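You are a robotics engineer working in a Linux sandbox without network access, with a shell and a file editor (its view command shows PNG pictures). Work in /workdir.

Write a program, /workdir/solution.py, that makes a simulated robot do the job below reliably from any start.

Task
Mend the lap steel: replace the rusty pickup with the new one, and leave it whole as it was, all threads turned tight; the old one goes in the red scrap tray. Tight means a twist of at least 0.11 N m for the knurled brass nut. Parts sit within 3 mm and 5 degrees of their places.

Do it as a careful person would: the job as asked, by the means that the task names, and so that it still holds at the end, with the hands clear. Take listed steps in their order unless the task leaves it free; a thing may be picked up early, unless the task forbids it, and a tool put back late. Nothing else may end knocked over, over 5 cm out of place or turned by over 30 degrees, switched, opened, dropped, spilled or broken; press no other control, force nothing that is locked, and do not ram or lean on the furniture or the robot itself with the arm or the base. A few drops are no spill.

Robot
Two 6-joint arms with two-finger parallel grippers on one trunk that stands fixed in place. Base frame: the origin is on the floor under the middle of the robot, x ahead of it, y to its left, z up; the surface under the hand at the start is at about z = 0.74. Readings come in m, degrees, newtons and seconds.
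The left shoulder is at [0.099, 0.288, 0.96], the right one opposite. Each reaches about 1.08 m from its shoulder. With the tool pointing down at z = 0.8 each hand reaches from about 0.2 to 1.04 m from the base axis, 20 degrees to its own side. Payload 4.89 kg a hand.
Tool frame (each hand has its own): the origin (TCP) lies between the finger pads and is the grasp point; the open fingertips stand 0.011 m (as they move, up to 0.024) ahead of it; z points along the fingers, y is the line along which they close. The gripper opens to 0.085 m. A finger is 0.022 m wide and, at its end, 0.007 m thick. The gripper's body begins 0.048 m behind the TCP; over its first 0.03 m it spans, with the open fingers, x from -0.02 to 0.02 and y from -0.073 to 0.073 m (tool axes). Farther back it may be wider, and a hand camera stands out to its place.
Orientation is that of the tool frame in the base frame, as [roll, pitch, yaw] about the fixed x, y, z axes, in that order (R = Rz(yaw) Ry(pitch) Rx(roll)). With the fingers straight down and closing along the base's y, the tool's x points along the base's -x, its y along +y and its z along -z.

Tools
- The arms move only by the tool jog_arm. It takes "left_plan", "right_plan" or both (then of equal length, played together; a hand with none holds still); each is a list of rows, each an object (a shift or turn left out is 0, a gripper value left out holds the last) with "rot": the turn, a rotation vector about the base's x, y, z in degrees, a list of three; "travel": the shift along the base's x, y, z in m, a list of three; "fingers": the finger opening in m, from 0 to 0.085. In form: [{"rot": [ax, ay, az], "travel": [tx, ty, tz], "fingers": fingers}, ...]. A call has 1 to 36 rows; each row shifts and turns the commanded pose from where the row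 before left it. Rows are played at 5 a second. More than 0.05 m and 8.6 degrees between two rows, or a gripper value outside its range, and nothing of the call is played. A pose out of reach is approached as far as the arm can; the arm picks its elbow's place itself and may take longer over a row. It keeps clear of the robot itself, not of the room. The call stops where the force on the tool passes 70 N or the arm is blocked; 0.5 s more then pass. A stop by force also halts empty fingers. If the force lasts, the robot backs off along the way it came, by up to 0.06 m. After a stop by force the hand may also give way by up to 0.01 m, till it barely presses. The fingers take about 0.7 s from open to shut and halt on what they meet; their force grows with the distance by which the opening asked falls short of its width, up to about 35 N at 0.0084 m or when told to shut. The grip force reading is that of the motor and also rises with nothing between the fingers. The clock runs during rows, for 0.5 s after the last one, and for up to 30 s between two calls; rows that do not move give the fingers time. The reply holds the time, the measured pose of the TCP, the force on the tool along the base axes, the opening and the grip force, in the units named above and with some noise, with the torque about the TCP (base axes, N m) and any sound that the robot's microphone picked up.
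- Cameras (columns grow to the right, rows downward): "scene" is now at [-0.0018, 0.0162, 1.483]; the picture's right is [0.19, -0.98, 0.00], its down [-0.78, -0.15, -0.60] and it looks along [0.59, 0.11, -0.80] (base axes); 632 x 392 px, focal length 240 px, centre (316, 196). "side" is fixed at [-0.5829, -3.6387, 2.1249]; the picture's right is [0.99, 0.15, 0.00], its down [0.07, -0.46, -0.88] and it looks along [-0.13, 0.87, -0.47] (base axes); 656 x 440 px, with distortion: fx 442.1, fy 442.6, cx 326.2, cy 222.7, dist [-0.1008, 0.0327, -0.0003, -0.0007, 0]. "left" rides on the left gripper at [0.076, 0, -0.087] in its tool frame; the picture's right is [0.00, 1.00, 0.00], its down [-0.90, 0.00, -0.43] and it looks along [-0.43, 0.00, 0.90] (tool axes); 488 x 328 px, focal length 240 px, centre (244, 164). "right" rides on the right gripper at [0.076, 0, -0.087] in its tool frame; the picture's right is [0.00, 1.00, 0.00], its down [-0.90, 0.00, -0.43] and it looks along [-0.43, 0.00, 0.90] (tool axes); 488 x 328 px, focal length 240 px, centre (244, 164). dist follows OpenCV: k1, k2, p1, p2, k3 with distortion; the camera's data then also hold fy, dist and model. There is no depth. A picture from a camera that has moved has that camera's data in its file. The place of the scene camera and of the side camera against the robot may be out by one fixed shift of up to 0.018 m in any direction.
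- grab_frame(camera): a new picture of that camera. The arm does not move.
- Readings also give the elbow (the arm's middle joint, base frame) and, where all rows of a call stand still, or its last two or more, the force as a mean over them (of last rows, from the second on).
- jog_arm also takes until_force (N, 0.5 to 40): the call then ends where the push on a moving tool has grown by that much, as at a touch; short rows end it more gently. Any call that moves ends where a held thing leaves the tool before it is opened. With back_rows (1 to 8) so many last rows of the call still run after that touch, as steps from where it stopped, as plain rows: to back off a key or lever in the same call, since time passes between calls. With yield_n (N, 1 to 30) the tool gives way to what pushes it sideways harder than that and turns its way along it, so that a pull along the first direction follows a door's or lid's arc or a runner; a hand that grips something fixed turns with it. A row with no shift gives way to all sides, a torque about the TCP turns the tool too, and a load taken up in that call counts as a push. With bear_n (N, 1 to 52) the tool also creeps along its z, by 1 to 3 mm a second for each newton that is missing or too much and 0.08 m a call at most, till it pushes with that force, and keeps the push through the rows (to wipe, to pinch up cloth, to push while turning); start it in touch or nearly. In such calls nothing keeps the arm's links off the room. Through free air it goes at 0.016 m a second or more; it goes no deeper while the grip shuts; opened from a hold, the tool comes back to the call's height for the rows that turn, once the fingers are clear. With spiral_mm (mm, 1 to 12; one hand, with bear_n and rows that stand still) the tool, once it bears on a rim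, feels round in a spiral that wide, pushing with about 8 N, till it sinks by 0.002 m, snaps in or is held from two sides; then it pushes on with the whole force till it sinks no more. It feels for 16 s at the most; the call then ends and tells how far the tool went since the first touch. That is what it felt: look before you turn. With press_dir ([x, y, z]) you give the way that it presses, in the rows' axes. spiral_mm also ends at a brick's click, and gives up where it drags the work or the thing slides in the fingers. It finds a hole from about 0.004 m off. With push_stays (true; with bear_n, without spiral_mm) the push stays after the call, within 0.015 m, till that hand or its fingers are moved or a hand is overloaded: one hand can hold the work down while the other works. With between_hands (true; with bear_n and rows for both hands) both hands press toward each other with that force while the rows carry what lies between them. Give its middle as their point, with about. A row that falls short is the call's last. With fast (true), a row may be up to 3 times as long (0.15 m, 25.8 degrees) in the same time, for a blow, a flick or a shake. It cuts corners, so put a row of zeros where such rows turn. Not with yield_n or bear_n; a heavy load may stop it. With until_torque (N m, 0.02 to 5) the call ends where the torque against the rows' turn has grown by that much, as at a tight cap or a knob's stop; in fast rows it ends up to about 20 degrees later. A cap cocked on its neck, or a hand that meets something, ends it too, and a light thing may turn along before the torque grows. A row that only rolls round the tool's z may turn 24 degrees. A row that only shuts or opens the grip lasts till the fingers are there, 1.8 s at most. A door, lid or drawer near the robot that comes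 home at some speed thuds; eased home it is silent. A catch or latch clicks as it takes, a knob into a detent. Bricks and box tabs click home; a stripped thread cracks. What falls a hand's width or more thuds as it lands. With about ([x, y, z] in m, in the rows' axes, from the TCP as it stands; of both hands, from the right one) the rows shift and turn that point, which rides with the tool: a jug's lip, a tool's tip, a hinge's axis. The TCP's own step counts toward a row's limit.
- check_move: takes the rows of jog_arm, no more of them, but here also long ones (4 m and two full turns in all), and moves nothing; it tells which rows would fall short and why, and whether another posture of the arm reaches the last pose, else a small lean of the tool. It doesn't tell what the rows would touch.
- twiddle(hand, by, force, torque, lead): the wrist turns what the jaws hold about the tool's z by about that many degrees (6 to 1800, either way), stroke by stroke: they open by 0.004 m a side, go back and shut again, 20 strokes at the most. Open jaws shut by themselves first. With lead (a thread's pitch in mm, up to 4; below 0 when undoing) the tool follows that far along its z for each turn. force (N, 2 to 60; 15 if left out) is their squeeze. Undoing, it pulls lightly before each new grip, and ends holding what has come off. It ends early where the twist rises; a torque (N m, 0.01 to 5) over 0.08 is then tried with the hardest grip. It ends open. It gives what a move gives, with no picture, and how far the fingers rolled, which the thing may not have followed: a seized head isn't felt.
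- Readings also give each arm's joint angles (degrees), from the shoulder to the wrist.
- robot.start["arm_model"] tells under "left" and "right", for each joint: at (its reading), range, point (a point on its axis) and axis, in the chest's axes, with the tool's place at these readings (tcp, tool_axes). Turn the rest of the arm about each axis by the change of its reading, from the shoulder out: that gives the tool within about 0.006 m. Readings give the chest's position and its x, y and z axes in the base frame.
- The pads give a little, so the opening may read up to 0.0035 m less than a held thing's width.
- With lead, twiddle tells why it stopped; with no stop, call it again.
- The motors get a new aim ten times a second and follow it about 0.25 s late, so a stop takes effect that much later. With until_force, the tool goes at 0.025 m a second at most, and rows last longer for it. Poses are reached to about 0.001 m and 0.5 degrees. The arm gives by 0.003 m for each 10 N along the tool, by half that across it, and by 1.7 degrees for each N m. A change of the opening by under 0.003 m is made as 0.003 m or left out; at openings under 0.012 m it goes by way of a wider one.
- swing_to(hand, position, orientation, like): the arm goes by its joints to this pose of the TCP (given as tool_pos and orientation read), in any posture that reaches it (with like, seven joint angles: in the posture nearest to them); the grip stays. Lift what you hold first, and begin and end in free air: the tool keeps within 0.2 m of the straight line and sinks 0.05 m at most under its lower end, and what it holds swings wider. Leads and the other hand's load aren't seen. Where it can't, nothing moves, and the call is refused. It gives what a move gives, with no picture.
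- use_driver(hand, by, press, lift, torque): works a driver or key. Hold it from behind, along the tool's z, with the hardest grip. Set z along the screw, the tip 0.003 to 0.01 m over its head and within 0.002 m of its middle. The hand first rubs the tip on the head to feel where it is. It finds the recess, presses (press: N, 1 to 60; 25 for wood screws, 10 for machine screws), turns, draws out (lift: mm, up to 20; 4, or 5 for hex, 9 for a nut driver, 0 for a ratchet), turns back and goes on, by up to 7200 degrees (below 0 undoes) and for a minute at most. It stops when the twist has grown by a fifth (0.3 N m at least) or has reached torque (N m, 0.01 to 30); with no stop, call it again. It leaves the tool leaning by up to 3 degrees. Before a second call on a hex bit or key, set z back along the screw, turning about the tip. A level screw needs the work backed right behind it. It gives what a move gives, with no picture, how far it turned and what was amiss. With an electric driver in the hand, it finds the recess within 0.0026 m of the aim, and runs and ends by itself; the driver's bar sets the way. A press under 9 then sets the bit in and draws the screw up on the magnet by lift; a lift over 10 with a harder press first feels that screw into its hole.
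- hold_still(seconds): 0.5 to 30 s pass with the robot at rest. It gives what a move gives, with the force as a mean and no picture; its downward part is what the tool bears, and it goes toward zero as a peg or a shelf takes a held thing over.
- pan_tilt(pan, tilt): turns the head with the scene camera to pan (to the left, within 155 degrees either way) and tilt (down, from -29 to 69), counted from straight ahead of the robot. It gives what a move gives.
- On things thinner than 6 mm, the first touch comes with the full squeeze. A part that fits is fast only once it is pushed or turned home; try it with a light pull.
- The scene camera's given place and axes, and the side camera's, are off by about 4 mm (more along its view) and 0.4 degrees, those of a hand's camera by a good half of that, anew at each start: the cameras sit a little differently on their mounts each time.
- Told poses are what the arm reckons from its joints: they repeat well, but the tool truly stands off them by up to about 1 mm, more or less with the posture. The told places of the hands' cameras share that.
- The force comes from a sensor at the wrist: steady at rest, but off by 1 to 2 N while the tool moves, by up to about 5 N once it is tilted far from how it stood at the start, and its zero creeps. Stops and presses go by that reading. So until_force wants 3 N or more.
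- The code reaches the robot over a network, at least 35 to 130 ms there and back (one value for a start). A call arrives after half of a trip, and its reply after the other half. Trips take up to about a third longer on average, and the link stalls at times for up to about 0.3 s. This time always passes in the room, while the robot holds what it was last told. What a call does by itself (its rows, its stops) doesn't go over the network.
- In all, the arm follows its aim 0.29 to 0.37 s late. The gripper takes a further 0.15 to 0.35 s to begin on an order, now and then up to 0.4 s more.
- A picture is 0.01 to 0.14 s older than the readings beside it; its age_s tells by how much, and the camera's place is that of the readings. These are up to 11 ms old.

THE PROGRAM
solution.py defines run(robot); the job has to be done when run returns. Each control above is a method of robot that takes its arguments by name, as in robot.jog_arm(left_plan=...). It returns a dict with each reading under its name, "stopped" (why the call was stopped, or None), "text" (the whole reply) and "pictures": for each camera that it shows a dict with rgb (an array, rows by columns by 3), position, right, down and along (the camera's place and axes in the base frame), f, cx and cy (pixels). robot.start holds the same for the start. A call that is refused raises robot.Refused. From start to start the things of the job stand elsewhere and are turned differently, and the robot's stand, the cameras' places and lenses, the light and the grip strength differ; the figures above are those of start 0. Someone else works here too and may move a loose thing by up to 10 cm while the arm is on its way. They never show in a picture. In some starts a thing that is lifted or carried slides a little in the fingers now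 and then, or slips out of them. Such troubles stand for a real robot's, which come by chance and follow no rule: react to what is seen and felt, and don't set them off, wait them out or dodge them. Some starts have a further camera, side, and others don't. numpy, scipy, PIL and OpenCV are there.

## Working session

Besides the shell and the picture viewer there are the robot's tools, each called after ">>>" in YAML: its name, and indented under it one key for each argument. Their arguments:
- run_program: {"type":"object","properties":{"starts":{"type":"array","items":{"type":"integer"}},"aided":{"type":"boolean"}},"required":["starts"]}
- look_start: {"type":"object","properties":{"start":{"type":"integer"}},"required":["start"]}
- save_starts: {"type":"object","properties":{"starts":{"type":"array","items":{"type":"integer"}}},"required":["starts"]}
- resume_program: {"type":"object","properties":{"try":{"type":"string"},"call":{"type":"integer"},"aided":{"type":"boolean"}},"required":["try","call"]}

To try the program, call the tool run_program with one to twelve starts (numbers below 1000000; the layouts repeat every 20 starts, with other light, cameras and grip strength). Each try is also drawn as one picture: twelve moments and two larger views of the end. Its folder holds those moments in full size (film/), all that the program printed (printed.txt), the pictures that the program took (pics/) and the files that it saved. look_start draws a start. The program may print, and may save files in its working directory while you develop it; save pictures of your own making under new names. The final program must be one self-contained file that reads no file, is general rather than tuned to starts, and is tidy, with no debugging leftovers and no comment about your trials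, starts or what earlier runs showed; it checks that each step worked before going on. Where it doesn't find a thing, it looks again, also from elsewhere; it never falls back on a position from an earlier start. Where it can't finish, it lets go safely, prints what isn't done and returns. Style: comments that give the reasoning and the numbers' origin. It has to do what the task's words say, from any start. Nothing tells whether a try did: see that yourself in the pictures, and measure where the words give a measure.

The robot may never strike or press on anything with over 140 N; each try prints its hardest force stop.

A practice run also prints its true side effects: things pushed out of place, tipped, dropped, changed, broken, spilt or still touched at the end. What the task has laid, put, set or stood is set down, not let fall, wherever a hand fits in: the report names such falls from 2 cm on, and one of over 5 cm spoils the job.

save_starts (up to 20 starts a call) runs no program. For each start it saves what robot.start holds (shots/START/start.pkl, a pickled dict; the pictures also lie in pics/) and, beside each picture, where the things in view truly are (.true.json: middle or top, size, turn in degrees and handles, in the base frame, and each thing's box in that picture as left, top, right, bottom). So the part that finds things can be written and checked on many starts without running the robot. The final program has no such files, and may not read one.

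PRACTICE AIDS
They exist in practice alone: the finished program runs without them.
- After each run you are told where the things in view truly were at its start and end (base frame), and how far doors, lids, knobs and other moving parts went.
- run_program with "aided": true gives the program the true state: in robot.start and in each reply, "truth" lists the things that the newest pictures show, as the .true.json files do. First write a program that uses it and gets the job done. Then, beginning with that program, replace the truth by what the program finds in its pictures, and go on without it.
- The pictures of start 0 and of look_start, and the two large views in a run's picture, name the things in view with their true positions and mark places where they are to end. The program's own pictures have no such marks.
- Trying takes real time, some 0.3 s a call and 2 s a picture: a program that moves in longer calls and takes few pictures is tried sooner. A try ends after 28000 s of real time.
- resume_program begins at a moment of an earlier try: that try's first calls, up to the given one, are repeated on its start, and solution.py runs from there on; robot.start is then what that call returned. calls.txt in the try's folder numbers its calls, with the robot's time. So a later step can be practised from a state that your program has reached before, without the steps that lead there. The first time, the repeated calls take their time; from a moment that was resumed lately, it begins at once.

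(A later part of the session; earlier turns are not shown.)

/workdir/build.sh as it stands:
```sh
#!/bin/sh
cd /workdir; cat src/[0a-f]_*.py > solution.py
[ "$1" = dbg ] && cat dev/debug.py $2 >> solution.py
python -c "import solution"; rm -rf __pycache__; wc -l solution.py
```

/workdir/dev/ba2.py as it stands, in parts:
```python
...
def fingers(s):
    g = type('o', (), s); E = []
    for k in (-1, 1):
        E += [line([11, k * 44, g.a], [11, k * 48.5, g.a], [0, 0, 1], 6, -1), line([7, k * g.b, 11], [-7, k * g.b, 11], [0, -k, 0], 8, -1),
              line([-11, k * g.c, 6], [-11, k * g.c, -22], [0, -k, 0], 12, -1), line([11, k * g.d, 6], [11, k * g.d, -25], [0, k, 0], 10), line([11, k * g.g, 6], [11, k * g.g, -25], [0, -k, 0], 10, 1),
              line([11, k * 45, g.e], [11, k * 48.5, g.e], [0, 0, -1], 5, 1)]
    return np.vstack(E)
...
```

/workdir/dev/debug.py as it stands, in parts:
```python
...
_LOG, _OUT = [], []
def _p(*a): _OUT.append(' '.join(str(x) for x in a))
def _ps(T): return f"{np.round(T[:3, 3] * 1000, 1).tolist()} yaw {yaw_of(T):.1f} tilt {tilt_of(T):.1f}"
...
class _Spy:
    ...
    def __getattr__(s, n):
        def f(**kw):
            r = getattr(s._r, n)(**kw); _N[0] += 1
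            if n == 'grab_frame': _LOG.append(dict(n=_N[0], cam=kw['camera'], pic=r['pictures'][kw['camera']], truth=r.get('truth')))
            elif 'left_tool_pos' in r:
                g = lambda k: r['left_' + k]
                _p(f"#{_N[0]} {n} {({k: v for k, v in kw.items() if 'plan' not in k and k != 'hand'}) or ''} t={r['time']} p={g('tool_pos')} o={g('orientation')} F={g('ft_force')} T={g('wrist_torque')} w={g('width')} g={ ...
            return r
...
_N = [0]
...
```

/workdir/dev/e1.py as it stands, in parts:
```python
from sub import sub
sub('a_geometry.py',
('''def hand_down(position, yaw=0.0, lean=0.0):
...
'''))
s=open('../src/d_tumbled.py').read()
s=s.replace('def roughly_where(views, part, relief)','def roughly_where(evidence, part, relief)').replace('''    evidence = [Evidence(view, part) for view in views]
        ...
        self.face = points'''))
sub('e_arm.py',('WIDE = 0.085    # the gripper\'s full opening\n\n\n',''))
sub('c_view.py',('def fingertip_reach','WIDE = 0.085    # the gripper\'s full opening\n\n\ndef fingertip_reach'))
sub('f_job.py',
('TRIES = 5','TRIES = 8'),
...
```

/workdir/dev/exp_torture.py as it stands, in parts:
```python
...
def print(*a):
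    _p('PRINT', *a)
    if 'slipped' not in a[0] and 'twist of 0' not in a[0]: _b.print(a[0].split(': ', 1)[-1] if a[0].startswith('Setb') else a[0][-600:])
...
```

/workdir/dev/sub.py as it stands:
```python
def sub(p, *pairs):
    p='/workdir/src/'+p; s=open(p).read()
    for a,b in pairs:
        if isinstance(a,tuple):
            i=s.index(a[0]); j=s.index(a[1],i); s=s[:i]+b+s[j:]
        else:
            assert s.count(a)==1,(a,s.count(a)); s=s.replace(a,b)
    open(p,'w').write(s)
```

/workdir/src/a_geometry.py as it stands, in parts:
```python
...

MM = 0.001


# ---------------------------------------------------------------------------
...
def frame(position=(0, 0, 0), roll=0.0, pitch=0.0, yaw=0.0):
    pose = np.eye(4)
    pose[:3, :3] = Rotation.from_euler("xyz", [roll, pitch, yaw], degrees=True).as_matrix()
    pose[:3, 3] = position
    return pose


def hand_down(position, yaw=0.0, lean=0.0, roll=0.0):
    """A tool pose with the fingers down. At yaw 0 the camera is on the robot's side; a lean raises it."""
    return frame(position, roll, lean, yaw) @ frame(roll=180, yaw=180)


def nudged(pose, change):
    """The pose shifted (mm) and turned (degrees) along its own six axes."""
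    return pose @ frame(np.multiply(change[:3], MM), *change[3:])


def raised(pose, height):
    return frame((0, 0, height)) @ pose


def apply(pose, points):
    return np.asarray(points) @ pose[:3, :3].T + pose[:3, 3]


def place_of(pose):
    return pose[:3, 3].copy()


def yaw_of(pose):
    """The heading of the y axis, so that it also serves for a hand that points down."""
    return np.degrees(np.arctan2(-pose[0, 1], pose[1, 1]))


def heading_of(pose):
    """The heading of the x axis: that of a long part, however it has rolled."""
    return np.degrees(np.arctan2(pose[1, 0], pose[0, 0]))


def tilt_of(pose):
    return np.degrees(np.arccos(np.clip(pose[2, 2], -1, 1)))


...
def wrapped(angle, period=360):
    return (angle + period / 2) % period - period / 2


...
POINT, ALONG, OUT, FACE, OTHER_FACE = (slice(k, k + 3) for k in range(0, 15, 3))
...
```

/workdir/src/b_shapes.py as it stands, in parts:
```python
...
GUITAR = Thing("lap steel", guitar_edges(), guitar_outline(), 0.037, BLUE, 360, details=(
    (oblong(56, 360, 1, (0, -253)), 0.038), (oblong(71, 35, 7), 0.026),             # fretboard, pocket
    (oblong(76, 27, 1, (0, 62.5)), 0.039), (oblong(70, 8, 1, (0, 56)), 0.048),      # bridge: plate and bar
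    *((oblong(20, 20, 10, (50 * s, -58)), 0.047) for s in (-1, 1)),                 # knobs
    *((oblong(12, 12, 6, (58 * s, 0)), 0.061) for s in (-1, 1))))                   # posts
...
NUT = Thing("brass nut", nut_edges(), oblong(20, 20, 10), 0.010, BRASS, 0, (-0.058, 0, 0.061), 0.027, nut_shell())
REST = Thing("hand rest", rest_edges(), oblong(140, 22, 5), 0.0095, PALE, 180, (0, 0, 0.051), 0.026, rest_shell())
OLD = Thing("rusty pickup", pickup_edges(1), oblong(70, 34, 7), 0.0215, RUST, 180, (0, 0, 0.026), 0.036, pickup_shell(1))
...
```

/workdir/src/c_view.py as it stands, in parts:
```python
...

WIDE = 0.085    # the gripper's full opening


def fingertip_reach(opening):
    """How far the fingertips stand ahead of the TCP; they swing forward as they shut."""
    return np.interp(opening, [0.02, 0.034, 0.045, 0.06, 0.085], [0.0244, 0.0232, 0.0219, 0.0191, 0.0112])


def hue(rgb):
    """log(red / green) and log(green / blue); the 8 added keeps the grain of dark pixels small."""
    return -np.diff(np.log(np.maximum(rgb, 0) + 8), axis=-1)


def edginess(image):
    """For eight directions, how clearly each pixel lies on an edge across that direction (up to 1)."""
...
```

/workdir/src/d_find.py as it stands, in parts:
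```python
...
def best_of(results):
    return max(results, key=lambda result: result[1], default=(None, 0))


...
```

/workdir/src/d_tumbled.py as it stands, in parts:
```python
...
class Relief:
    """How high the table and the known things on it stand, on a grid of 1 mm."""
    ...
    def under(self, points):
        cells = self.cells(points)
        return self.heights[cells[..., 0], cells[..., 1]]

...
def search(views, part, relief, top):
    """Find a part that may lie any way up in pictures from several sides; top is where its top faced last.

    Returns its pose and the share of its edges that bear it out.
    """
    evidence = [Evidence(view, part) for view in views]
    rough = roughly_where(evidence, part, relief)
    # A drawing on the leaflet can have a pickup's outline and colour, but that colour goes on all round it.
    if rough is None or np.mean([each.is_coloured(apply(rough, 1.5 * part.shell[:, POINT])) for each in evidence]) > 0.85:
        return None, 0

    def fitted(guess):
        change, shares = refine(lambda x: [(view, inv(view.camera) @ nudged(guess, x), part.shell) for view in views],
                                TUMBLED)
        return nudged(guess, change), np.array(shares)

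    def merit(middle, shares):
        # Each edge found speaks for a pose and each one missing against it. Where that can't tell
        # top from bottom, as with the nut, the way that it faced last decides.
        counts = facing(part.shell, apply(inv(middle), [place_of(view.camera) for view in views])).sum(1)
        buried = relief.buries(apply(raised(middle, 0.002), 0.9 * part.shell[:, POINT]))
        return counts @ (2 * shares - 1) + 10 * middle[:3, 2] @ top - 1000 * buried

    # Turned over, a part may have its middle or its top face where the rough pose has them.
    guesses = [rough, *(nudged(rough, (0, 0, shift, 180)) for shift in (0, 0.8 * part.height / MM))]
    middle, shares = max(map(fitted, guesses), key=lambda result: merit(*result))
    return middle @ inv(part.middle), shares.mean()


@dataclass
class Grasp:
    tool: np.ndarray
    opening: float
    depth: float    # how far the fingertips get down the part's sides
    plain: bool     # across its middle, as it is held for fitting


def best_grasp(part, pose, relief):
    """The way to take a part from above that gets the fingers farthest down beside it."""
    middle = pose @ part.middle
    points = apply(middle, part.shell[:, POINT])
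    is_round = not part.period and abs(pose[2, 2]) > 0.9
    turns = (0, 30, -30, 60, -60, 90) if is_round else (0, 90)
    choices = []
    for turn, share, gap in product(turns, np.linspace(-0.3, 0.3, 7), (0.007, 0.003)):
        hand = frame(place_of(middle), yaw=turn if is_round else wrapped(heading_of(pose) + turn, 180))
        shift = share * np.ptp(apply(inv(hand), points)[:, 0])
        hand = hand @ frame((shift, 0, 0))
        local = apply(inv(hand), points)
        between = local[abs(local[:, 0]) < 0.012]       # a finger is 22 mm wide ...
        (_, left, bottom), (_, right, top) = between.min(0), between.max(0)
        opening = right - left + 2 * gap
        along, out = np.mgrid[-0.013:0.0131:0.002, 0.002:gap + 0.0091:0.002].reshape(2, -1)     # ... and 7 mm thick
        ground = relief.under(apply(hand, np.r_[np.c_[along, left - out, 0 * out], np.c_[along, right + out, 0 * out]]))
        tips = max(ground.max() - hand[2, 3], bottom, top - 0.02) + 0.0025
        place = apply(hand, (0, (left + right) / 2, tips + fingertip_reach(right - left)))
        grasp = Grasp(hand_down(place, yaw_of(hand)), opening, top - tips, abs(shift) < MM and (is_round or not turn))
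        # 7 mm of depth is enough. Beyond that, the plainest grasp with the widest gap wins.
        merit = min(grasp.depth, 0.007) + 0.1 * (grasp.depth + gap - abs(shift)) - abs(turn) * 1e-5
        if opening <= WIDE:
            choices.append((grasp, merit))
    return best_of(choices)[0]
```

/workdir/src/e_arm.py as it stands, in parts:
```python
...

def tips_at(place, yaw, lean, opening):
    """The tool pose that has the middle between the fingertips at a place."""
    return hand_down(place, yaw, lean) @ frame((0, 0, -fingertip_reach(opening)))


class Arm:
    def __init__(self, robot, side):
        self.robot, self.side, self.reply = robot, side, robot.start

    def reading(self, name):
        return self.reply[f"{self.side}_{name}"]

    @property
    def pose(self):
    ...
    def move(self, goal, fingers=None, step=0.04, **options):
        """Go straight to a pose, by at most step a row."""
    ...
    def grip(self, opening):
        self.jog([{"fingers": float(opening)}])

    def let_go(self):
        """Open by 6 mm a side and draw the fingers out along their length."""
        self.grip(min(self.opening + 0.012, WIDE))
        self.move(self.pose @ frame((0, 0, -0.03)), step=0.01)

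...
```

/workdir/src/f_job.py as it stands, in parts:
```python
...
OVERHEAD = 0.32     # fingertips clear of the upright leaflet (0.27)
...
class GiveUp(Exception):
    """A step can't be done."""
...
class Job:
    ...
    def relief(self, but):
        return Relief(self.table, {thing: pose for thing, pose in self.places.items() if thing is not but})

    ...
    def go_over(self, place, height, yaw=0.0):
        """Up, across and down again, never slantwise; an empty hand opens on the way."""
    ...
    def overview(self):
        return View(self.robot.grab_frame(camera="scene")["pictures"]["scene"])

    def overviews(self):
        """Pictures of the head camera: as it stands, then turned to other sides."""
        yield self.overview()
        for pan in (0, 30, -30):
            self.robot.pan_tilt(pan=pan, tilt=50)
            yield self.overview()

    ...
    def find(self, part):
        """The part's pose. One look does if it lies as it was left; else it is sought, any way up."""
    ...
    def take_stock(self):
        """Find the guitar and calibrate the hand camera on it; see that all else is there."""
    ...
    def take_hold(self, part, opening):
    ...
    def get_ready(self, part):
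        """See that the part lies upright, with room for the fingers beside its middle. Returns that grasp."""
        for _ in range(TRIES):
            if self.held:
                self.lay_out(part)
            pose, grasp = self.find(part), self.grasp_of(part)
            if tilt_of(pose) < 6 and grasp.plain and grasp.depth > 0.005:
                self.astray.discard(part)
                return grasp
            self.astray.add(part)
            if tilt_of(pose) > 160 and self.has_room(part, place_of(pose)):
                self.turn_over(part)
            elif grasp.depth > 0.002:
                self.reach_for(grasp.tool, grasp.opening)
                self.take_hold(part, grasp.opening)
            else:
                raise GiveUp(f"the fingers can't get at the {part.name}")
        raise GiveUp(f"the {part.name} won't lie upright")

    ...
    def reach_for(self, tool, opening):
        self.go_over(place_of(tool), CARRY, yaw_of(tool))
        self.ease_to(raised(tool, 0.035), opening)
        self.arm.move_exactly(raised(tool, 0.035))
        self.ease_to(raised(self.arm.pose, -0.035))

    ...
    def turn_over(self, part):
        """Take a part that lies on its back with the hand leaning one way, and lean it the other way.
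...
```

```bash
cd /workdir && sed -n '/^#342 /,/^#426 /p' runs/024_start2/out.txt | grep -v ' look$' | cut -c1-230 | sed 's/ T=\[[^]]*\]//; s/ t=[0-9.]*//' | awk 'NR<26 || (NR>45 && NR<100)'
```

```text
<< look_round [446.0, -42.1, 748.5] yaw -89.6 tilt 89.6 0.7853535353535354
   TRUE ([446.0, -47.0, 750.0], 'bench', [-178.0, -97.0, 10.0], 180.0, 90) err [-0.1, -0.1, -1.4]
<< find [446.0, -42.1, 748.5] yaw -89.6 tilt 89.6
>> grasp_of brass nut
<< grasp_of Grasp([445.9, -47.1, 766.9] yaw -0.5 tilt 180.0 open 24.2 depth 16.2 plain True)
#343 jog_arm  p=[0.4466, -0.0463, 0.9299] o=[-180.0, 0.0, 179.2] F=[-1.3, -0.8, 0.3] w=0.0847 g=0.0   
#344 jog_arm  p=[0.4455, -0.0472, 0.8597] o=[179.9, -0.1, 179.7] F=[-0.2, -0.1, 0.8] w=0.0847 g=0.0   
#345 jog_arm {'until_force': 6} p=[0.446, -0.0474, 0.8027] o=[179.9, 0.0, 179.7] F=[-0.8, -0.3, 0.9] w=0.024 g=0.0   
#346 jog_arm  p=[0.446, -0.0474, 0.8016] o=[179.9, 0.0, 179.2] F=[-0.5, -0.3, 1.2] w=0.024 g=0.1   
#347 jog_arm  p=[0.446, -0.0474, 0.8016] o=[179.9, 0.0, 179.7] F=[-0.4, -0.2, 1.3] w=0.024 g=0.0   
#348 jog_arm {'until_force': 6} p=[0.4456, -0.0467, 0.7663] o=[179.9, 0.0, 179.7] F=[-0.7, 0.1, 0.8] w=0.024 g=0.0   
>> take_hold brass nut 0.024151602009167224
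#349 jog_arm  p=[0.4456, -0.0468, 0.7663] o=[179.9, 0.0, 179.7] F=[-0.6, -0.2, 0.7] w=0.0108 g=40.2   
#350 jog_arm {'until_force': 6} p=[0.4456, -0.0466, 0.7821] o=[179.9, 0.0, 179.7] F=[-1.3, -0.4, -0.7] w=0.0108 g=40.1   
>> lay_out brass nut
>> let_down brass nut [0.4456, -0.0466, 0.7821] [0.0, 0.0, 0.0] yaw 0.2 tilt 138.0
#351 jog_arm  p=[0.4457, -0.0466, 0.8157] o=[179.9, -0.1, 179.7] F=[-0.6, -0.5, -0.1] w=0.0108 g=39.8   
#352 jog_arm {'until_force': 8} p=[0.4453, -0.0348, 0.8084] o=[-137.8, 0.2, -179.6] F=[-1.0, -2.3, 0.9] w=0.0108 g=39.7   
#353 jog_arm {'until_force': 4} p=[0.4458, -0.0351, 0.773] o=[-137.9, 0.1, -179.6] F=[-1.3, -2.1, 0.8] w=0.0108 g=39.8   
#354 jog_arm {'until_force': 4} p=[0.4453, -0.0352, 0.7652] o=[-137.9, 0.1, -179.6] F=[-0.9, -2.6, 1.1] w=0.0108 g=39.7  stopped in row 11 (left hand): the force on the tool changed by as much as was 
#355 jog_arm  p=[0.4452, -0.0354, 0.766] o=[-137.8, 0.1, -179.6] F=[-1.3, -3.0, 3.4] w=0.0228 g=0.0   
#356 jog_arm  p=[0.4453, -0.015, 0.7876] o=[-137.8, 0.1, -179.6] F=[-1.8, -2.7, 0.0] w=0.0223 g=0.1   
#357 jog_arm  p=[0.4454, -0.0461, 0.8602] o=[-179.8, -0.1, -179.6] F=[-1.0, -0.1, -0.2] w=0.0223 g=0.0   
>> find brass nut
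>> look_round brass nut [0.4456, -0.0429, 0.7473]
#372 jog_arm  p=[0.4452, -0.0543, 0.8146] o=[179.9, 0.1, 179.9] F=[-0.8, -0.4, -0.2] w=0.0163 g=0.0   
#373 jog_arm  p=[0.4452, -0.0544, 0.8146] o=[179.9, 0.1, 179.9] F=[-1.1, -0.4, -0.2] w=0.0 g=32.2   
#374 hold_still {'seconds': 1} p=[0.4452, -0.0544, 0.8146] o=[179.9, 0.1, 179.9] F=[-0.9, -0.4, -0.2] w=0.0 g=31.9   
PRINT Setback in 'run the nut down': the brass nut slipped out of the fingers.
>> pick brass nut
>> find brass nut
>> look_round brass nut [0.445, -0.049, 0.7966]
#375 jog_arm  p=[0.4459, -0.0545, 0.9303] o=[-180.0, 0.2, 180.0] F=[-0.9, -0.2, 0.1] w=0.0 g=32.4   
#376 jog_arm  p=[0.4452, -0.0493, 0.93] o=[179.9, -0.2, 99.9] F=[-0.7, -0.8, 0.6] w=0.0852 g=0.0   
#378 jog_arm  p=[0.4449, -0.0486, 0.9299] o=[179.8, -0.2, -179.8] F=[-0.6, -0.4, 0.0] w=0.0852 g=0.0   
#380 jog_arm  p=[0.445, -0.0494, 0.9302] o=[180.0, 0.0, -99.8] F=[-1.4, 0.3, 0.6] w=0.0852 g=0.0   
<< look_round [445.5, -50.1, 748.5] yaw -84.5 tilt 89.2 0.8518518518518517
   TRUE ([445.0, -55.0, 750.0], 'bench', [-179.0, -105.0, 10.0], -180.0, 90) err [0.6, -0.1, -1.4]
<< find [445.5, -50.1, 748.5] yaw -84.5 tilt 89.2
>> grasp_of brass nut
<< grasp_of Grasp([445.6, -55.1, 766.9] yaw 0.5 tilt 180.0 open 24.3 depth 16.3 plain True)
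#382 jog_arm  p=[0.4458, -0.0548, 0.93] o=[-179.9, 0.0, -179.6] F=[-1.0, -0.3, 0.4] w=0.0852 g=0.0   
#383 jog_arm  p=[0.445, -0.055, 0.8598] o=[-180.0, 0.0, -179.6] F=[-0.6, 0.4, 1.0] w=0.0852 g=0.0   
#384 jog_arm {'until_force': 6} p=[0.4456, -0.0553, 0.8021] o=[-180.0, 0.0, -179.6] F=[-1.1, 0.2, 1.1] w=0.024 g=0.0   
#385 jog_arm  p=[0.4456, -0.0553, 0.8021] o=[-180.0, 0.0, -179.6] F=[-1.1, 0.0, 1.0] w=0.024 g=0.1   
#386 jog_arm {'until_force': 6} p=[0.4458, -0.0555, 0.7673] o=[-180.0, 0.0, -179.6] F=[-0.8, -0.1, 0.5] w=0.024 g=0.1   
>> take_hold brass nut 0.024289256097341026
#387 jog_arm  p=[0.4458, -0.0555, 0.7672] o=[-180.0, 0.0, -179.6] F=[-0.9, 0.0, 0.8] w=0.0113 g=39.8   
#388 jog_arm {'until_force': 6} p=[0.4456, -0.0551, 0.783] o=[-179.9, 0.0, -179.6] F=[-1.3, -0.2, 0.2] w=0.0113 g=39.5   
>> lay_out brass nut
>> let_down brass nut [0.4456, -0.0551, 0.783] [0.0, 0.0, 0.0] yaw -0.3 tilt 138.0
#389 jog_arm  p=[0.4455, -0.0552, 0.8152] o=[-180.0, 0.0, -179.6] F=[-0.7, -0.2, 0.5] w=0.0113 g=39.3   
#390 jog_arm {'until_force': 8} p=[0.4455, -0.0429, 0.8098] o=[-137.8, 0.5, -179.8] F=[-0.9, -2.6, 0.4] w=0.0108 g=40.0   
#391 jog_arm {'until_force': 4} p=[0.4458, -0.0431, 0.7739] o=[-137.9, 0.5, -179.8] F=[-1.4, -1.9, 1.0] w=0.0108 g=39.7   
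#392 jog_arm {'until_force': 4} p=[0.4456, -0.0426, 0.7654] o=[-137.9, 0.4, -179.8] F=[-1.7, -2.6, 1.6] w=0.0108 g=40.1  stopped in row 12 (left hand): the force on the tool changed by as much as was 
#393 jog_arm  p=[0.4458, -0.0427, 0.7662] o=[-137.8, 0.5, -179.8] F=[-1.5, -3.2, 3.2] w=0.0228 g=0.1   
#394 jog_arm  p=[0.4456, -0.0227, 0.7873] o=[-137.9, 0.4, -179.7] F=[-1.4, -2.6, 0.3] w=0.0228 g=0.1   
#395 jog_arm  p=[0.446, -0.0549, 0.8602] o=[180.0, -0.2, 179.5] F=[-0.7, -0.3, 0.2] w=0.0228 g=0.0   
>> find brass nut
>> look_round brass nut [0.4456, -0.0514, 0.7473]
#396 jog_arm  p=[0.4456, -0.0549, 0.9299] o=[180.0, -0.1, 179.5] F=[-0.9, -0.4, -0.2] w=0.0228 g=0.2   
#397 jog_arm  p=[0.4458, -0.0516, 0.93] o=[-179.9, -0.1, 99.8] F=[-1.1, -0.5, 1.1] w=0.0852 g=0.1   
#399 jog_arm  p=[0.4456, -0.0509, 0.9303] o=[180.0, -0.1, -179.6] F=[-1.0, -0.7, 0.3] w=0.0852 g=0.0   
#401 jog_arm  p=[0.4458, -0.0513, 0.9302] o=[179.9, 0.0, -100.3] F=[-0.8, -0.1, 0.3] w=0.0852 g=0.1   
<< look_round [445.6, -57.9, 748.5] yaw -32.1 tilt 88.5 0.7239057239057239
   TRUE ([446.0, -63.0, 750.0], 'bench', [-178.0, -113.0, 10.0], -180.0, 90) err [-0.3, 0.1, -1.4]
<< find [445.6, -57.9, 748.5] yaw -32.1 tilt 88.5
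>> grasp_of brass nut
<< grasp_of Grasp([445.7, -62.9, 766.9] yaw 0.5 tilt 180.0 open 24.5 depth 16.2 plain True)
#403 jog_arm  p=[0.4455, -0.0635, 0.9293] o=[179.9, -0.1, -179.4] F=[-1.2, 0.2, 0.1] w=0.0852 g=0.1   
#404 jog_arm  p=[0.4455, -0.0626, 0.8606] o=[-179.9, 0.3, -179.8] F=[-1.0, -0.1, 0.6] w=0.0852 g=0.1   
#405 jog_arm {'until_force': 6} p=[0.4459, -0.0628, 0.8019] o=[180.0, 0.2, -179.2] F=[-1.0, -0.3, 0.9] w=0.0247 g=0.1   
#406 jog_arm  p=[0.446, -0.0629, 0.802] o=[-179.9, -0.3, -179.2] F=[-1.5, -0.1, 0.7] w=0.0247 g=0.0   
#407 jog_arm  p=[0.4461, -0.0628, 0.8021] o=[180.0, 0.2, 179.9] F=[-0.9, 0.0, 0.9] w=0.0247 g=0.0   
#408 jog_arm  p=[0.446, -0.0628, 0.8021] o=[-180.0, 0.2, -179.6] F=[-0.9, 0.2, 0.7] w=0.0247 g=0.0   
#409 jog_arm {'until_force': 6} p=[0.4459, -0.0629, 0.7663] o=[-180.0, 0.2, -179.6] F=[-1.2, 0.1, 0.8] w=0.0247 g=0.1   
>> take_hold brass nut 0.02451445680683021
#410 jog_arm  p=[0.4458, -0.0629, 0.7662] o=[-180.0, 0.2, -179.6] F=[-1.3, 0.2, 0.9] w=0.0108 g=40.1   
#411 jog_arm {'until_force': 6} p=[0.4461, -0.0626, 0.7827] o=[-180.0, 0.3, -179.6] F=[-1.0, 0.4, -0.2] w=0.0108 g=39.8   
```

```bash
cd /workdir/dev && python - <<'E'
from sub import sub
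sub('d_tumbled.py',
(("    return middle @ inv(part.middle), shares.mean()","\n\n\n@dataclass"),
"""    if not part.period:     # a round part's x axis is a matter of choice: lay it level
        middle = frame(place_of(middle), tilt_of(middle), 0, np.degrees(np.arctan2(middle[0, 2], -middle[1, 2])))
    return middle @ inv(part.middle), shares.mean()"""),
(("@dataclass\nclass Grasp","    return best_of(choices)[0]"),
'''class Grasp:
    """A way to take a part from above; hand is a level frame over it, with y between the fingers."""

    def __init__(self, points, hand, gap, relief, plain):
        self.plain = plain      # across its middle, as it is held for fitting
        local = apply(inv(hand), points)
        _, y, z = local[abs(local[:, 0]) < 0.012].T     # a finger is 22 mm wide ...
        along, out = np.mgrid[-0.013:0.0131:0.002, 0.002:gap + 0.0091:0.002].reshape(2, -1)     # ... and 7 mm thick
        ground = max(relief.under(apply(hand, np.c_[along, side, 0 * out])).max() - hand[2, 3]
                     for side in (y.min() - out, y.max() + out))
        # The pads hold only where the part is steep; from a slope of over 20 degrees they would squeeze it out.
        shoulder = min(z[np.argmax(s * y + 0.4 * z)] for s in (-1, 1))
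        tips = max(ground + 0.0025, z.min() + 0.0025, shoulder - 0.009)
        self.depth = shoulder - tips
        self.opening = np.ptp(y) + 2 * gap
        self.tool = tips_at(apply(hand, (0, y.min() + np.ptp(y) / 2, tips)), yaw_of(hand), 0, np.ptp(y))


def best_grasp(part, pose, relief):
    """7 mm of depth is enough. Beyond that, the plainest grasp with the widest gap beside the part wins."""
    middle = pose @ part.middle
    points = apply(middle, part.shell[:, POINT])
    is_round = not part.period and abs(pose[2, 2]) > 0.9
    turns = (0, 30, -30, 60, -60, 90) if is_round else (0, 90)
    choices = []
    for turn, share, gap in product(turns, np.arange(-3, 4) / 10, (0.007, 0.003)):
        hand = frame(place_of(middle), yaw=turn if is_round else wrapped(heading_of(pose) + turn, 180))
        shift = share * np.ptp(apply(inv(hand), points)[:, 0])
        grasp = Grasp(points, hand @ frame((shift, 0, 0)), gap, relief, not share and (is_round or not turn))
        if grasp.opening <= WIDE:
            choices.append((grasp, min(grasp.depth, 0.007) + 0.1 * (grasp.depth + gap - abs(shift)) - abs(turn) * 1e-5))
'''))
sub('e_arm.py',
(("def tips_at","class Arm"),""),
("Open by 6 mm a side","Open by 4 mm a side"),
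("""        self.grip(min(self.opening + 0.012, WIDE))
        self.move(self.pose @""","""        self.grip(min(self.opening + 0.008, WIDE))
        self.move(self.pose @"""))
sub('c_view.py',(("WIDE = 0.085","def hue"),""),("-----\n\ndef hue","-----\n\ndef hue"))
sub('a_geometry.py',("MM = 0.001\n","MM = 0.001\nWIDE = 0.085    # the gripper's full opening\n"),
("def nudged(",'''def fingertip_reach(opening):
    """How far the fingertips stand ahead of the TCP; they swing forward as they shut."""
    return np.interp(opening, [0.02, 0.034, 0.045, 0.06, 0.085], [0.0244, 0.0232, 0.0219, 0.0191, 0.0112])


def tips_at(place, yaw, lean, opening):
    """The tool pose that has the middle between the fingertips at a place."""
    return hand_down(place, yaw, lean) @ frame((0, 0, -fingertip_reach(opening)))


def nudged('''))
E
python - <<'E'
from lib import *
import time
g=frame((0.6,0.05,0.74),yaw=0)
places={GUITAR:g, OLD:g@frame(OLD.seat),REST:g@frame(REST.seat),NUT:g@frame(NUT.seat)}
for p in (NUT,REST,OLD):
    t=time.time()
    pose=places.pop(p)
    r=best_grasp(p,pose,Relief(0.74,places)); print(p.name,place_of(r.tool)*1000,yaw_of(r.tool),r.opening,r.depth,r.plain,time.time()-t, pose[2,3]+p.hold)
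for p in (NUT,REST,OLD):
  for roll in (0,10,20,36,60,90,144,180):
    m=frame((0.4,0,0.8),roll=roll); m=raised(m,0.74-apply(m,p.shell[:,POINT])[:,2].min())
    r=best_grasp(p,m@inv(p.middle),Relief(0.74,places)); print(p.name,roll,place_of(r.tool)*1000,np.array([yaw_of(r.tool),r.opening*1000,r.depth*1000]),r.plain)
E
grep -n -B1 'attempt' ../runs/023_start23/out.txt | cut -c1-100
```

```text
brass nut [542.   50.  827.9] -7.016709298534876e-15 0.034 0.007500000000000008 True 0.022609472274780273 0.828
hand rest [600.    50.   817.73] -7.016709298534876e-15 0.03599999999999999 0.0070000000000000635 True 0.007501840591430664 0.8170000000000001
rusty pickup [600.   50.  802.7] -7.016709298534876e-15 0.048 0.007999989986419766 True 0.0062830448150634766 0.802
brass nut 0 [400.   -0.  766.9] [-0.  34.   7.5] True
brass nut 10 [400.    -0.   766.78] [-0.   35.43  7.35] True
brass nut 20 [400.    -0.   766.71] [-0.   36.21  6.9 ] True
brass nut 36 [400.    -0.   771.62] [-90.  34.   9.] False
brass nut 60 [400.    -0.   772.37] [-90.  34.   9.] False
brass nut 90 [400.   -0.  775.4] [-0. 24.  9.] True
brass nut 144 [400.    -0.   771.62] [-90.  34.   9.] False
brass nut 180 [400.   -0.  766.9] [-0.  34.   7.5] True
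hand rest 0 [400.    -0.   766.73] [-0. 36.  7.] True
hand rest 10 [400.    -0.   766.62] [-0.   37.32  6.86] True
hand rest 20 [400.    -0.   766.56] [-0.   37.92  6.43] True
hand rest 36 [400.    -0.   766.61] [-0.   37.38  5.19] True
hand rest 60 [400.   -0.  766.9] [-0.   33.23  2.25] True
hand rest 90 [400.   -0.  777.4] [-0.  23.5  9. ] True
hand rest 144 [400.    -0.   766.61] [-0.   37.38  5.19] True
hand rest 180 [400.    -0.   766.73] [-0. 36.  7.] True
rusty pickup 0 [400.   -0.  775.7] [-0. 48.  9.] True
rusty pickup 10 [400.    -0.   774.99] [-0.   51.22  9.  ] True
rusty pickup 20 [400.    -0.   773.78] [-0.  53.3  9. ] True
rusty pickup 36 [400.    -0.   770.87] [-0.   54.14  9.  ] True
rusty pickup 60 [400.    -0.   765.51] [-0.   49.62  8.25] True
rusty pickup 90 [400.    -0.12 789.25] [-0.   35.75  9.  ] True
rusty pickup 144 [400.    -0.   770.87] [-0.   54.14  9.  ] True
rusty pickup 180 [400.    -0.   775.95] [-0. 48.  9.] True
1:>> attempt find the lap steel, the new pickup and the tray
--
33-<< find [524.2, 294.2, 740.6] yaw -65.2 tilt 0.0
34:>> attempt take the nut off
--
83-#55 jog_arm  t=269.8 p=[0.4948, -0.0502, 0.7944] o=[-179.9, -0.1, 180.0] F=[0.3, 0.3, -0.2] T=[-0
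84:>> attempt take the hand rest off
--
132-#83 jog_arm  t=304.6 p=[0.4959, 0.0494, 0.7925] o=[-179.5, -3.2, -179.9] F=[-0.2, -0.3, 0.0] T=[
133:>> attempt put the rusty pickup in the scrap tray
--
196-<< is_scrapped True
197:>> attempt fit the new pickup
--
245-<< is_seated True
246:>> attempt put the hand rest back
--
295-<< is_seated True
296:>> attempt run the nut down
--
357-<< is_seated True
358:>> attempt tighten the nut
--
378-PRINT The nut took a twist of 0.28 N m.
379:>> attempt check the whole
```

```bash
cd /workdir && sed -n '105,133p' runs/023_start23/out.txt | cut -c1-200 | sed 's/ T=\[[^]]*\]//; s/ t=[0-9.]*//'; cd dev; python - <<'E'
from sub import sub
sub('f_job.py',
("""            elif grasp.depth > 0.002:
                self.reach_for(grasp.tool, grasp.opening)
                self.take_hold(part, grasp.opening)
            else:
                raise GiveUp(f"the fingers can't get at the {part.name}")
""","""            else:
                self.reach_for(grasp.tool, grasp.opening)
                self.take_hold(part, grasp.opening)
"""))
s=open('debug.py').read()
s=s.replace("g = lambda k: r['left_' + k]","side = 'right_' if 'right_plan' in kw else 'left_'; g = lambda k: r[side + k]")
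s=s.replace("""_p(f"#{_N[0]} {n} {(""","""_p(f"#{_N[0]} {n}{' R' * (side == 'right_')} {(""")
s=s.replace("""g={g('gripper_force')}", r.get(""","""g={g('gripper_force')}", f"J={g('joint angles')}" * bool(tilt_of(frame((0, 0, 0), *g('orientation'))) < 170), r.get(""")
open('debug.py','w').write(s)
E
cat > exp_hand.py <<'E'

_ho = Job.hand_over
_gr = Arm.grip
def _g(a, o):
    _gr(a, o)
    if a.side == 'right':
        for c in ('right', 'left', 'scene'): a.robot.grab_frame(camera=c)
Arm.grip = _g
def _run(robot):
    job = Job(robot); job.mounted = {OLD}; job.take_stock()
    job.places[NUT] = job.bench @ frame((-0.18, -0.1, 0)); job.places[REST] = job.bench @ frame((-0.18, 0, 0))
    for k in range(2):
        job.find(REST); _b.print(_ps(job.places[REST]), [(t['centre'], t['yaw'], t['tilt']) for t in _LOG[-1]['truth'] if 'rest' in t['name']])
        try: job.turn_over(REST)
        except Setback as e: _b.print(e); break
        job.astray.add(REST)
    job.find(REST); _b.print(_ps(job.places[REST]), [(t['centre'], t['yaw'], t['tilt']) for t in _LOG[-1]['truth'] if 'rest' in t['name']])
E
cd ..; ./build.sh dbg dev/exp_hand.py
```

```text
#66 jog_arm  p=[0.6746, 0.0499, 0.8427] o=[-180.0, 0.3, 180.0] F=[0.1, -0.2, 0.9] w=0.0363 g=0.0   
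#67 jog_arm  p=[0.6751, 0.0491, 0.8427] o=[-179.9, -0.2, -180.0] F=[-0.3, -0.2, 0.2] w=0.0363 g=0.1   
#68 jog_arm {'until_force': 6} p=[0.6749, 0.0495, 0.8173] o=[-179.9, -0.2, -180.0] F=[-0.2, 0.3, 0.4] w=0.0363 g=0.1   
>> take_hold hand rest 0.03600000316701721
#69 jog_arm  p=[0.6749, 0.0496, 0.8173] o=[179.9, -0.7, -180.0] F=[-0.5, -0.1, 0.8] w=0.022 g=40.8   
#70 jog_arm {'until_force': 6} p=[0.6755, 0.0495, 0.834] o=[179.9, -0.6, -180.0] F=[-0.4, 0.2, -1.2] w=0.022 g=41.0   
#71 jog_arm  p=[0.6753, 0.0496, 0.86] o=[179.9, -0.6, -180.0] F=[0.0, 0.1, -0.4] w=0.022 g=40.5   
>> free_spot hand rest
<< free_spot [494.6, 49.3, 740.7] yaw 0.1 tilt 0.0
#73 jog_arm  p=[0.4947, 0.0494, 0.8606] o=[-179.9, -0.1, -179.9] F=[0.0, 0.3, -0.5] w=0.022 g=40.7   
#74 look
   FIT hand rest gripped q=0.91 [495.7, 49.3, 832.3] yaw 0.1 tilt 3.0 | hand [-1.0, -0.0, 28.3] yaw -0.0 tilt 176.9
>> lower_to [494.6, 49.3, 740.7] yaw 0.1 tilt 0.0 0.012
#75 jog_arm {'until_force': 6} p=[0.4954, 0.0494, 0.7813] o=[-179.8, -2.9, -180.0] F=[-0.5, -0.2, -0.5] w=0.022 g=40.4   
#76 look
   FIT hand rest gripped q=0.91 [495.0, 49.4, 752.8] yaw 0.0 tilt 0.2 | hand [-1.1, 0.1, 28.5] yaw -0.0 tilt 176.9
#77 jog_arm  p=[0.4942, 0.0492, 0.7808] o=[179.7, -3.0, -179.9] F=[-0.2, 0.0, -0.4] w=0.022 g=40.7   
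#78 jog_arm  p=[0.4953, 0.0495, 0.7807] o=[-179.8, -2.9, -180.0] F=[-0.4, -0.5, -0.5] w=0.022 g=40.7   
#79 jog_arm  p=[0.4951, 0.0495, 0.7818] o=[-179.9, -2.9, -180.0] F=[0.0, -0.1, -0.3] w=0.022 g=40.7   
#80 jog_arm {'until_force': 4} p=[0.4959, 0.0494, 0.768] o=[-179.7, -2.6, -179.9] F=[-0.6, -0.2, 1.3] w=0.022 g=40.7  stopped in row 18 (left hand): the force on the tool
>> height_over [494.6, 49.3, 740.7] yaw 0.1 tilt 0.0
#81 look
   FIT hand rest gripped q=0.92 [495.7, 49.3, 739.7] yaw 0.1 tilt 0.5 | hand [-1.0, 0.1, 28.3] yaw 0.0 tilt 177.0
<< height_over -0.0004639127091583808
<< lower_to -0.0004639127091583808
>> release [494.6, 49.3, 740.7] yaw 0.1 tilt 0.0
#82 jog_arm  p=[0.4961, 0.0494, 0.7682] o=[-179.5, -3.2, -179.9] F=[-0.1, 0.0, 0.3] w=0.0344 g=0.1   
#83 jog_arm  p=[0.4959, 0.0494, 0.7925] o=[-179.5, -3.2, -179.9] F=[-0.2, -0.3, 0.0] w=0.0344 g=0.2   
>> attempt put the rusty pickup in the scrap tray
1462 solution.py
```

>>> resume_program:
  try: "023_start23"
  call: 83
  aided: true

```text
start 23: the program ran to its end; ended at 313 s after 9 calls; force stops 0; side effects: none; picture: runs/025_start23/film.png
truly, at the start (base frame, m): new pickup middle [0.524, 0.294, 0.751], turned -155.0 degrees; hand rest middle [0.675, 0.05, 0.796], turned -90.0 degrees; knurled brass nut middle [0.617, 0.05, 0.806], turned -90.0 degrees; rusty pickup middle [0.675, 0.05, 0.777], turned -90.0 degrees; scrap top [0.755, 0.275, 0.744], turned -90.0 degrees; lap steel guitar middle [0.675, -0.161, 0.774], turned -90.0 degrees; leaflet middle [0.936, -0.064, 0.873], turned -83.0 degrees; red scrap tray middle [0.755, 0.275, 0.754], turned -90.0 degrees
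truly, at the end (base frame, m): new pickup middle [0.524, 0.294, 0.751], turned -155.0 degrees; hand rest middle [0.495, 0.049, 0.745], turned -90.0 degrees; knurled brass nut middle [0.495, -0.05, 0.745], turned -90.0 degrees; rusty pickup middle [0.675, 0.05, 0.777], turned -90.0 degrees; scrap top [0.755, 0.275, 0.744], turned -90.0 degrees; lap steel guitar middle [0.675, -0.161, 0.774], turned -90.0 degrees; red scrap tray middle [0.755, 0.275, 0.754], turned -90.0 degrees; yellow lead middle [0.43, -0.728, 0.743]; yellow plug middle [0.561, -0.701, 0.746], turned -90.0 degrees; leaflet middle [0.936, -0.064, 0.873], turned -83.0 degrees
Traceback (most recent call last):
  File "solution.py", line 1442, in run
    try: _run(_Spy(robot))
         ~~~~^^^^^^^^^^^^^
  File "solution.py", line 1455, in _run
    job = Job(robot); job.mounted = {OLD}; job.take_stock()
                                           ~~~~~~~~~~~~~~^^
  File "solution.py", line 984, in take_stock
    raise GiveUp("the lap steel is nowhere to be seen")
<run_path>.GiveUp: the lap steel is nowhere to be seen
```

```bash
cd /workdir/dev; python - <<'E'
from sub import sub
sub('f_job.py',
('''        """Pictures of the head camera: as it stands, then turned to other sides."""
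        yield self.overview()
''','''        """Pictures of the head camera: as it stands, then turned to other sides with the arm out of the view."""
        yield self.overview()
        self.go_over((0.42, 0.38), OVERHEAD)
'''))
E
cd ..; ./build.sh dbg dev/exp_hand.py
```

```text
1463 solution.py
```

>>> resume_program:
  try: "023_start23"
  call: 83
  aided: true

```text
start 23: the program ran to its end; ended at 419 s after 71 calls; force stops 0; side effects: none; picture: runs/026_start23/film.png
truly, at the start (base frame, m): new pickup middle [0.524, 0.294, 0.751], turned -155.0 degrees; hand rest middle [0.675, 0.05, 0.796], turned -90.0 degrees; knurled brass nut middle [0.617, 0.05, 0.806], turned -90.0 degrees; rusty pickup middle [0.675, 0.05, 0.777], turned -90.0 degrees; scrap top [0.755, 0.275, 0.744], turned -90.0 degrees; lap steel guitar middle [0.675, -0.161, 0.774], turned -90.0 degrees; leaflet middle [0.936, -0.064, 0.873], turned -83.0 degrees; red scrap tray middle [0.755, 0.275, 0.754], turned -90.0 degrees
truly, at the end (base frame, m): new pickup middle [0.524, 0.294, 0.751], turned -155.0 degrees; hand rest middle [0.504, -0.003, 0.745], turned -52.0 degrees; knurled brass nut middle [0.495, -0.05, 0.745], turned -90.0 degrees; rusty pickup middle [0.675, 0.05, 0.777], turned -90.0 degrees; scrap top [0.755, 0.275, 0.744], turned -90.0 degrees; lap steel guitar middle [0.675, -0.161, 0.774], turned -90.0 degrees; red scrap tray middle [0.755, 0.275, 0.754], turned -90.0 degrees; leaflet middle [0.936, -0.064, 0.873], turned -83.0 degrees
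[494.5, 49.6, 740.5] yaw 0.2 tilt 0.0 [([0.495, 0.049, 0.745], -90.0, 0)]
Traceback (most recent call last):
  File "solution.py", line 1443, in run
    try: _run(_Spy(robot))
         ~~~~^^^^^^^^^^^^^
  File "solution.py", line 1459, in _run
    job.find(REST); _b.print(_ps(job.places[REST]), [(t['centre'], t['yaw'], t['tilt']) for t in _LOG[-1]['truth'] if 'rest' in t['name']])
    ~~~~~~~~^^^^^^
  File "solution.py", line 1436, in g
    r = f(s, *a)
  File "solution.py", line 959, in find
    pose, share = self.look_round(part, place)
                  ~~~~~~~~~~~~~~~^^^^^^^^^^^^^
  File "solution.py", line 1436, in g
    r = f(s, *a)
  File "solution.py", line 971, in look_round
    self.go_over(place, SURVEY - 0.03, yaw_of(self.bench) + yaw)
    ~~~~~~~~~~~~^^^^^^^^^^^^^^^^^^^^^^^^^^^^^^^^^^^^^^^^^^^^^^^^
  File "solution.py", line 878, in go_over
    raise Setback(f"the hand didn't get there ({stopped})")
<run_path>.Setback: the hand didn't get there (None)
```

```bash
cd /workdir && sed -n '/>> turn_over/,/Traceback/p' runs/026_start23/out.txt | sed 's/ T=\[[^]]*\]//; s/ jog_arm//' | cut -c1-260
```

```text
>> turn_over hand rest
#33  t=354.3 p=[0.4682, 0.0492, 0.8804] o=[-180.0, 0.5, -179.4] F=[0.4, -0.2, -0.1] w=0.0853 g=0.1    
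#34  t=355.2 p=[0.4684, 0.0501, 0.8611] o=[180.0, -0.2, -180.0] F=[0.2, 0.2, 0.7] w=0.0853 g=0.1    
#35 {'until_force': 6} t=358.9 p=[0.4686, 0.0495, 0.8043] o=[179.9, 19.7, -180.0] F=[-0.6, 0.3, 0.1] w=0.036 g=0.0 J=[32.9, 25.7, 0.0, 124.3, 166.7, 100.7, 31.4]   
#36  t=359.9 p=[0.4685, 0.0497, 0.8042] o=[-179.6, 20.2, -179.8] F=[-0.7, 0.5, 0.1] w=0.036 g=0.2 J=[32.8, 25.7, 0.0, 124.8, 167.9, 100.5, 31.3]   
#37  t=360.8 p=[0.4674, 0.0494, 0.8044] o=[179.9, 20.2, -180.0] F=[0.0, 0.7, 0.6] w=0.036 g=0.2 J=[33.1, 25.8, 0.0, 124.6, 167.4, 101.0, 31.5]   
#38  t=361.7 p=[0.4684, 0.0494, 0.804] o=[179.9, 20.2, -180.0] F=[-0.4, 0.8, 0.4] w=0.036 g=0.0 J=[33.0, 25.8, 0.0, 124.5, 167.4, 101.0, 31.4]   
#39 {'until_force': 6} t=364.3 p=[0.4689, 0.0492, 0.769] o=[179.8, 20.2, -180.0] F=[-0.2, 0.4, 0.4] w=0.036 g=0.0 J=[33.0, 31.0, 0.0, 124.8, 172.9, 101.0, 31.4]   
>> take_hold hand rest 0.036
#40  t=365.8 p=[0.4689, 0.0492, 0.7689] o=[179.9, 20.2, -180.0] F=[-0.6, 0.9, 0.2] w=0.022 g=40.6 J=[33.1, 31.0, 0.0, 124.8, 172.9, 101.0, 31.4]   
#41 {'until_force': 6} t=367.5 p=[0.4688, 0.0492, 0.7847] o=[179.9, 20.2, -180.0] F=[-0.2, 0.5, -0.7] w=0.022 g=41.0 J=[33.0, 28.6, 0.0, 124.7, 170.3, 100.9, 31.4]   
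>> hand_over hand rest [0.4945, 0.0496, 0.7452]
#42  t=369.1 p=[0.4684, 0.0495, 0.9205] o=[179.8, 20.1, -180.0] F=[-0.3, 0.7, -1.1] w=0.022 g=40.8 J=[33.0, 11.5, 0.0, 119.7, 148.1, 100.9, 31.4]   
#43  t=372.6 p=[0.4947, -0.0301, 0.9204] o=[179.8, 0.0, -90.1] F=[-0.5, 0.1, -0.3] w=0.022 g=40.4    
#44  t=375.3 p=[0.4946, -0.0044, 0.9268] o=[179.4, -70.1, -89.5] F=[-0.8, 2.0, -1.8] w=0.022 g=41.0 J=[8.0, 28.9, 0.0, 127.1, 176.7, 21.3, 112.3]   
#45 R  t=378.6 p=[0.4946, -0.2298, 0.9302] o=[179.9, 0.1, 90.1] F=[0.1, 0.0, 0.5] w=0.0415 g=0.0    
#46 R  t=381.1 p=[0.4951, -0.0911, 0.9029] o=[-180.0, -69.9, 90.1] F=[-0.8, 3.0, 2.8] w=0.0415 g=0.0 J=[-4.3, 21.0, 0.0, 132.3, 141.4, 20.5, 77.3]   
#47 R  t=382.1 p=[0.4939, -0.0901, 0.9026] o=[-179.8, -70.1, 89.9] F=[-0.7, 3.0, 3.0] w=0.0415 g=0.0 J=[-4.2, 21.1, 0.0, 132.5, 141.9, 20.4, 77.6]   
#48 R  t=383.0 p=[0.4949, -0.0902, 0.9028] o=[-179.9, -70.1, 90.0] F=[-0.6, 3.2, 3.3] w=0.0415 g=0.1 J=[-4.2, 21.2, 0.0, 132.3, 141.8, 20.4, 77.6]   
#49 R {'until_force': 6} t=385.7 p=[0.4945, -0.0523, 0.8886] o=[-179.9, -70.0, 90.0] F=[-0.8, 3.2, 3.2] w=0.0415 g=0.0 J=[0.8, 28.0, 0.0, 131.5, 161.5, 20.0, 92.1]   
#50 R  t=387.3 p=[0.4948, -0.0524, 0.8886] o=[-179.8, -70.1, 89.8] F=[0.8, 2.8, 4.1] w=0.022 g=41.0 J=[0.8, 28.1, 0.0, 131.5, 161.7, 20.0, 92.3]   
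#54  t=388.8 p=[0.4943, -0.0043, 0.9268] o=[179.4, -70.0, -89.6] F=[-0.2, 2.0, -1.2] w=0.0304 g=0.0 J=[8.0, 28.8, 0.0, 127.1, 176.4, 21.4, 112.1]   
#55  t=390.1 p=[0.494, 0.0237, 0.9375] o=[179.4, -70.1, -89.6] F=[-0.2, 1.6, -1.6] w=0.0304 g=0.0 J=[4.5, 23.7, 0.0, 129.3, 164.7, 20.3, 102.6]   
#56  t=391.5 p=[0.4954, 0.1177, 0.9719] o=[179.8, -70.1, -89.7] F=[-0.6, 1.9, -1.0] w=0.0304 g=0.1 J=[-7.9, 8.6, 0.0, 129.2, 117.2, 21.3, 68.0]   
#57  t=396.5 p=[0.6746, 0.2994, 0.9716] o=[179.9, 0.1, -180.0] F=[-0.4, -0.4, 0.0] w=0.0849 g=0.1    
#58  t=397.4 p=[0.6747, 0.2995, 0.9608] o=[179.9, 0.2, -179.9] F=[-0.1, 0.5, 0.6] w=0.0849 g=0.0    
#59 R  t=400.6 p=[0.4935, -0.0219, 0.884] o=[179.6, 19.9, 90.1] F=[0.3, -1.0, -0.7] w=0.022 g=40.9 J=[36.1, 27.9, 0.0, 93.4, 109.6, 106.2, 127.5]   
#60 R  t=402.9 p=[0.4977, -0.0091, 0.8829] o=[-179.3, 19.9, 35.5] F=[0.8, 0.0, 0.0] w=0.022 g=41.0 J=[30.7, 31.9, 0.0, 84.9, 96.8, 91.0, 175.4]   
#61 R  t=403.8 p=[0.498, -0.0104, 0.8826] o=[-178.6, 20.1, 35.3] F=[0.4, 0.0, 0.3] w=0.022 g=40.7 J=[30.3, 31.9, 0.0, 84.9, 96.7, 90.3, 175.3]   
#62 R {'until_force': 4} t=410.8 p=[0.4981, -0.0107, 0.8531] o=[-178.6, 20.1, 35.3] F=[0.3, -0.1, 1.1] w=0.022 g=40.4 J=[30.3, 33.8, 0.0, 86.7, 100.3, 90.3, 175.3]   
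#63 R  t=412.1 p=[0.4981, -0.0107, 0.8531] o=[-178.6, 20.1, 35.3] F=[0.3, -0.1, 0.9] w=0.0301 g=0.1 J=[30.3, 33.8, 0.0, 86.7, 100.3, 90.3, 175.3]   
#67 R  t=413.8 p=[0.5068, -0.005, 0.8809] o=[-178.6, 20.1, 35.3] F=[0.5, 0.3, 0.1] w=0.0301 g=0.0 J=[30.3, 33.2, 0.0, 83.0, 96.1, 90.3, 175.3]   
#68 R  t=414.7 p=[0.5079, -0.0062, 0.882] o=[-178.6, 20.1, 35.3] F=[0.2, 0.7, 0.0] w=0.0301 g=0.1 J=[30.2, 33.2, 0.0, 82.9, 95.9, 90.4, 175.2]   
#69 R  t=415.7 p=[0.5079, -0.0088, 0.8829] o=[-178.0, 20.3, 34.6] F=[0.5, 0.6, 0.6] w=0.0301 g=0.1 J=[29.7, 32.9, 0.0, 83.1, 95.7, 89.7, 175.4]   
>> find hand rest
>> look_round hand rest [0.4945, 0.0496, 0.7452]
#70  t=418.2 p=[0.543, 0.1181, 0.9607] o=[-179.9, -0.3, 122.0] F=[0.2, 0.8, 0.1] w=0.0849 g=0.0    
#71  t=419.1 p=[0.5431, 0.1183, 0.9607] o=[-179.8, -0.3, 122.1] F=[-0.1, 0.2, 0.1] w=0.0849 g=0.1    
PRINT Traceback (most recent call last):
```

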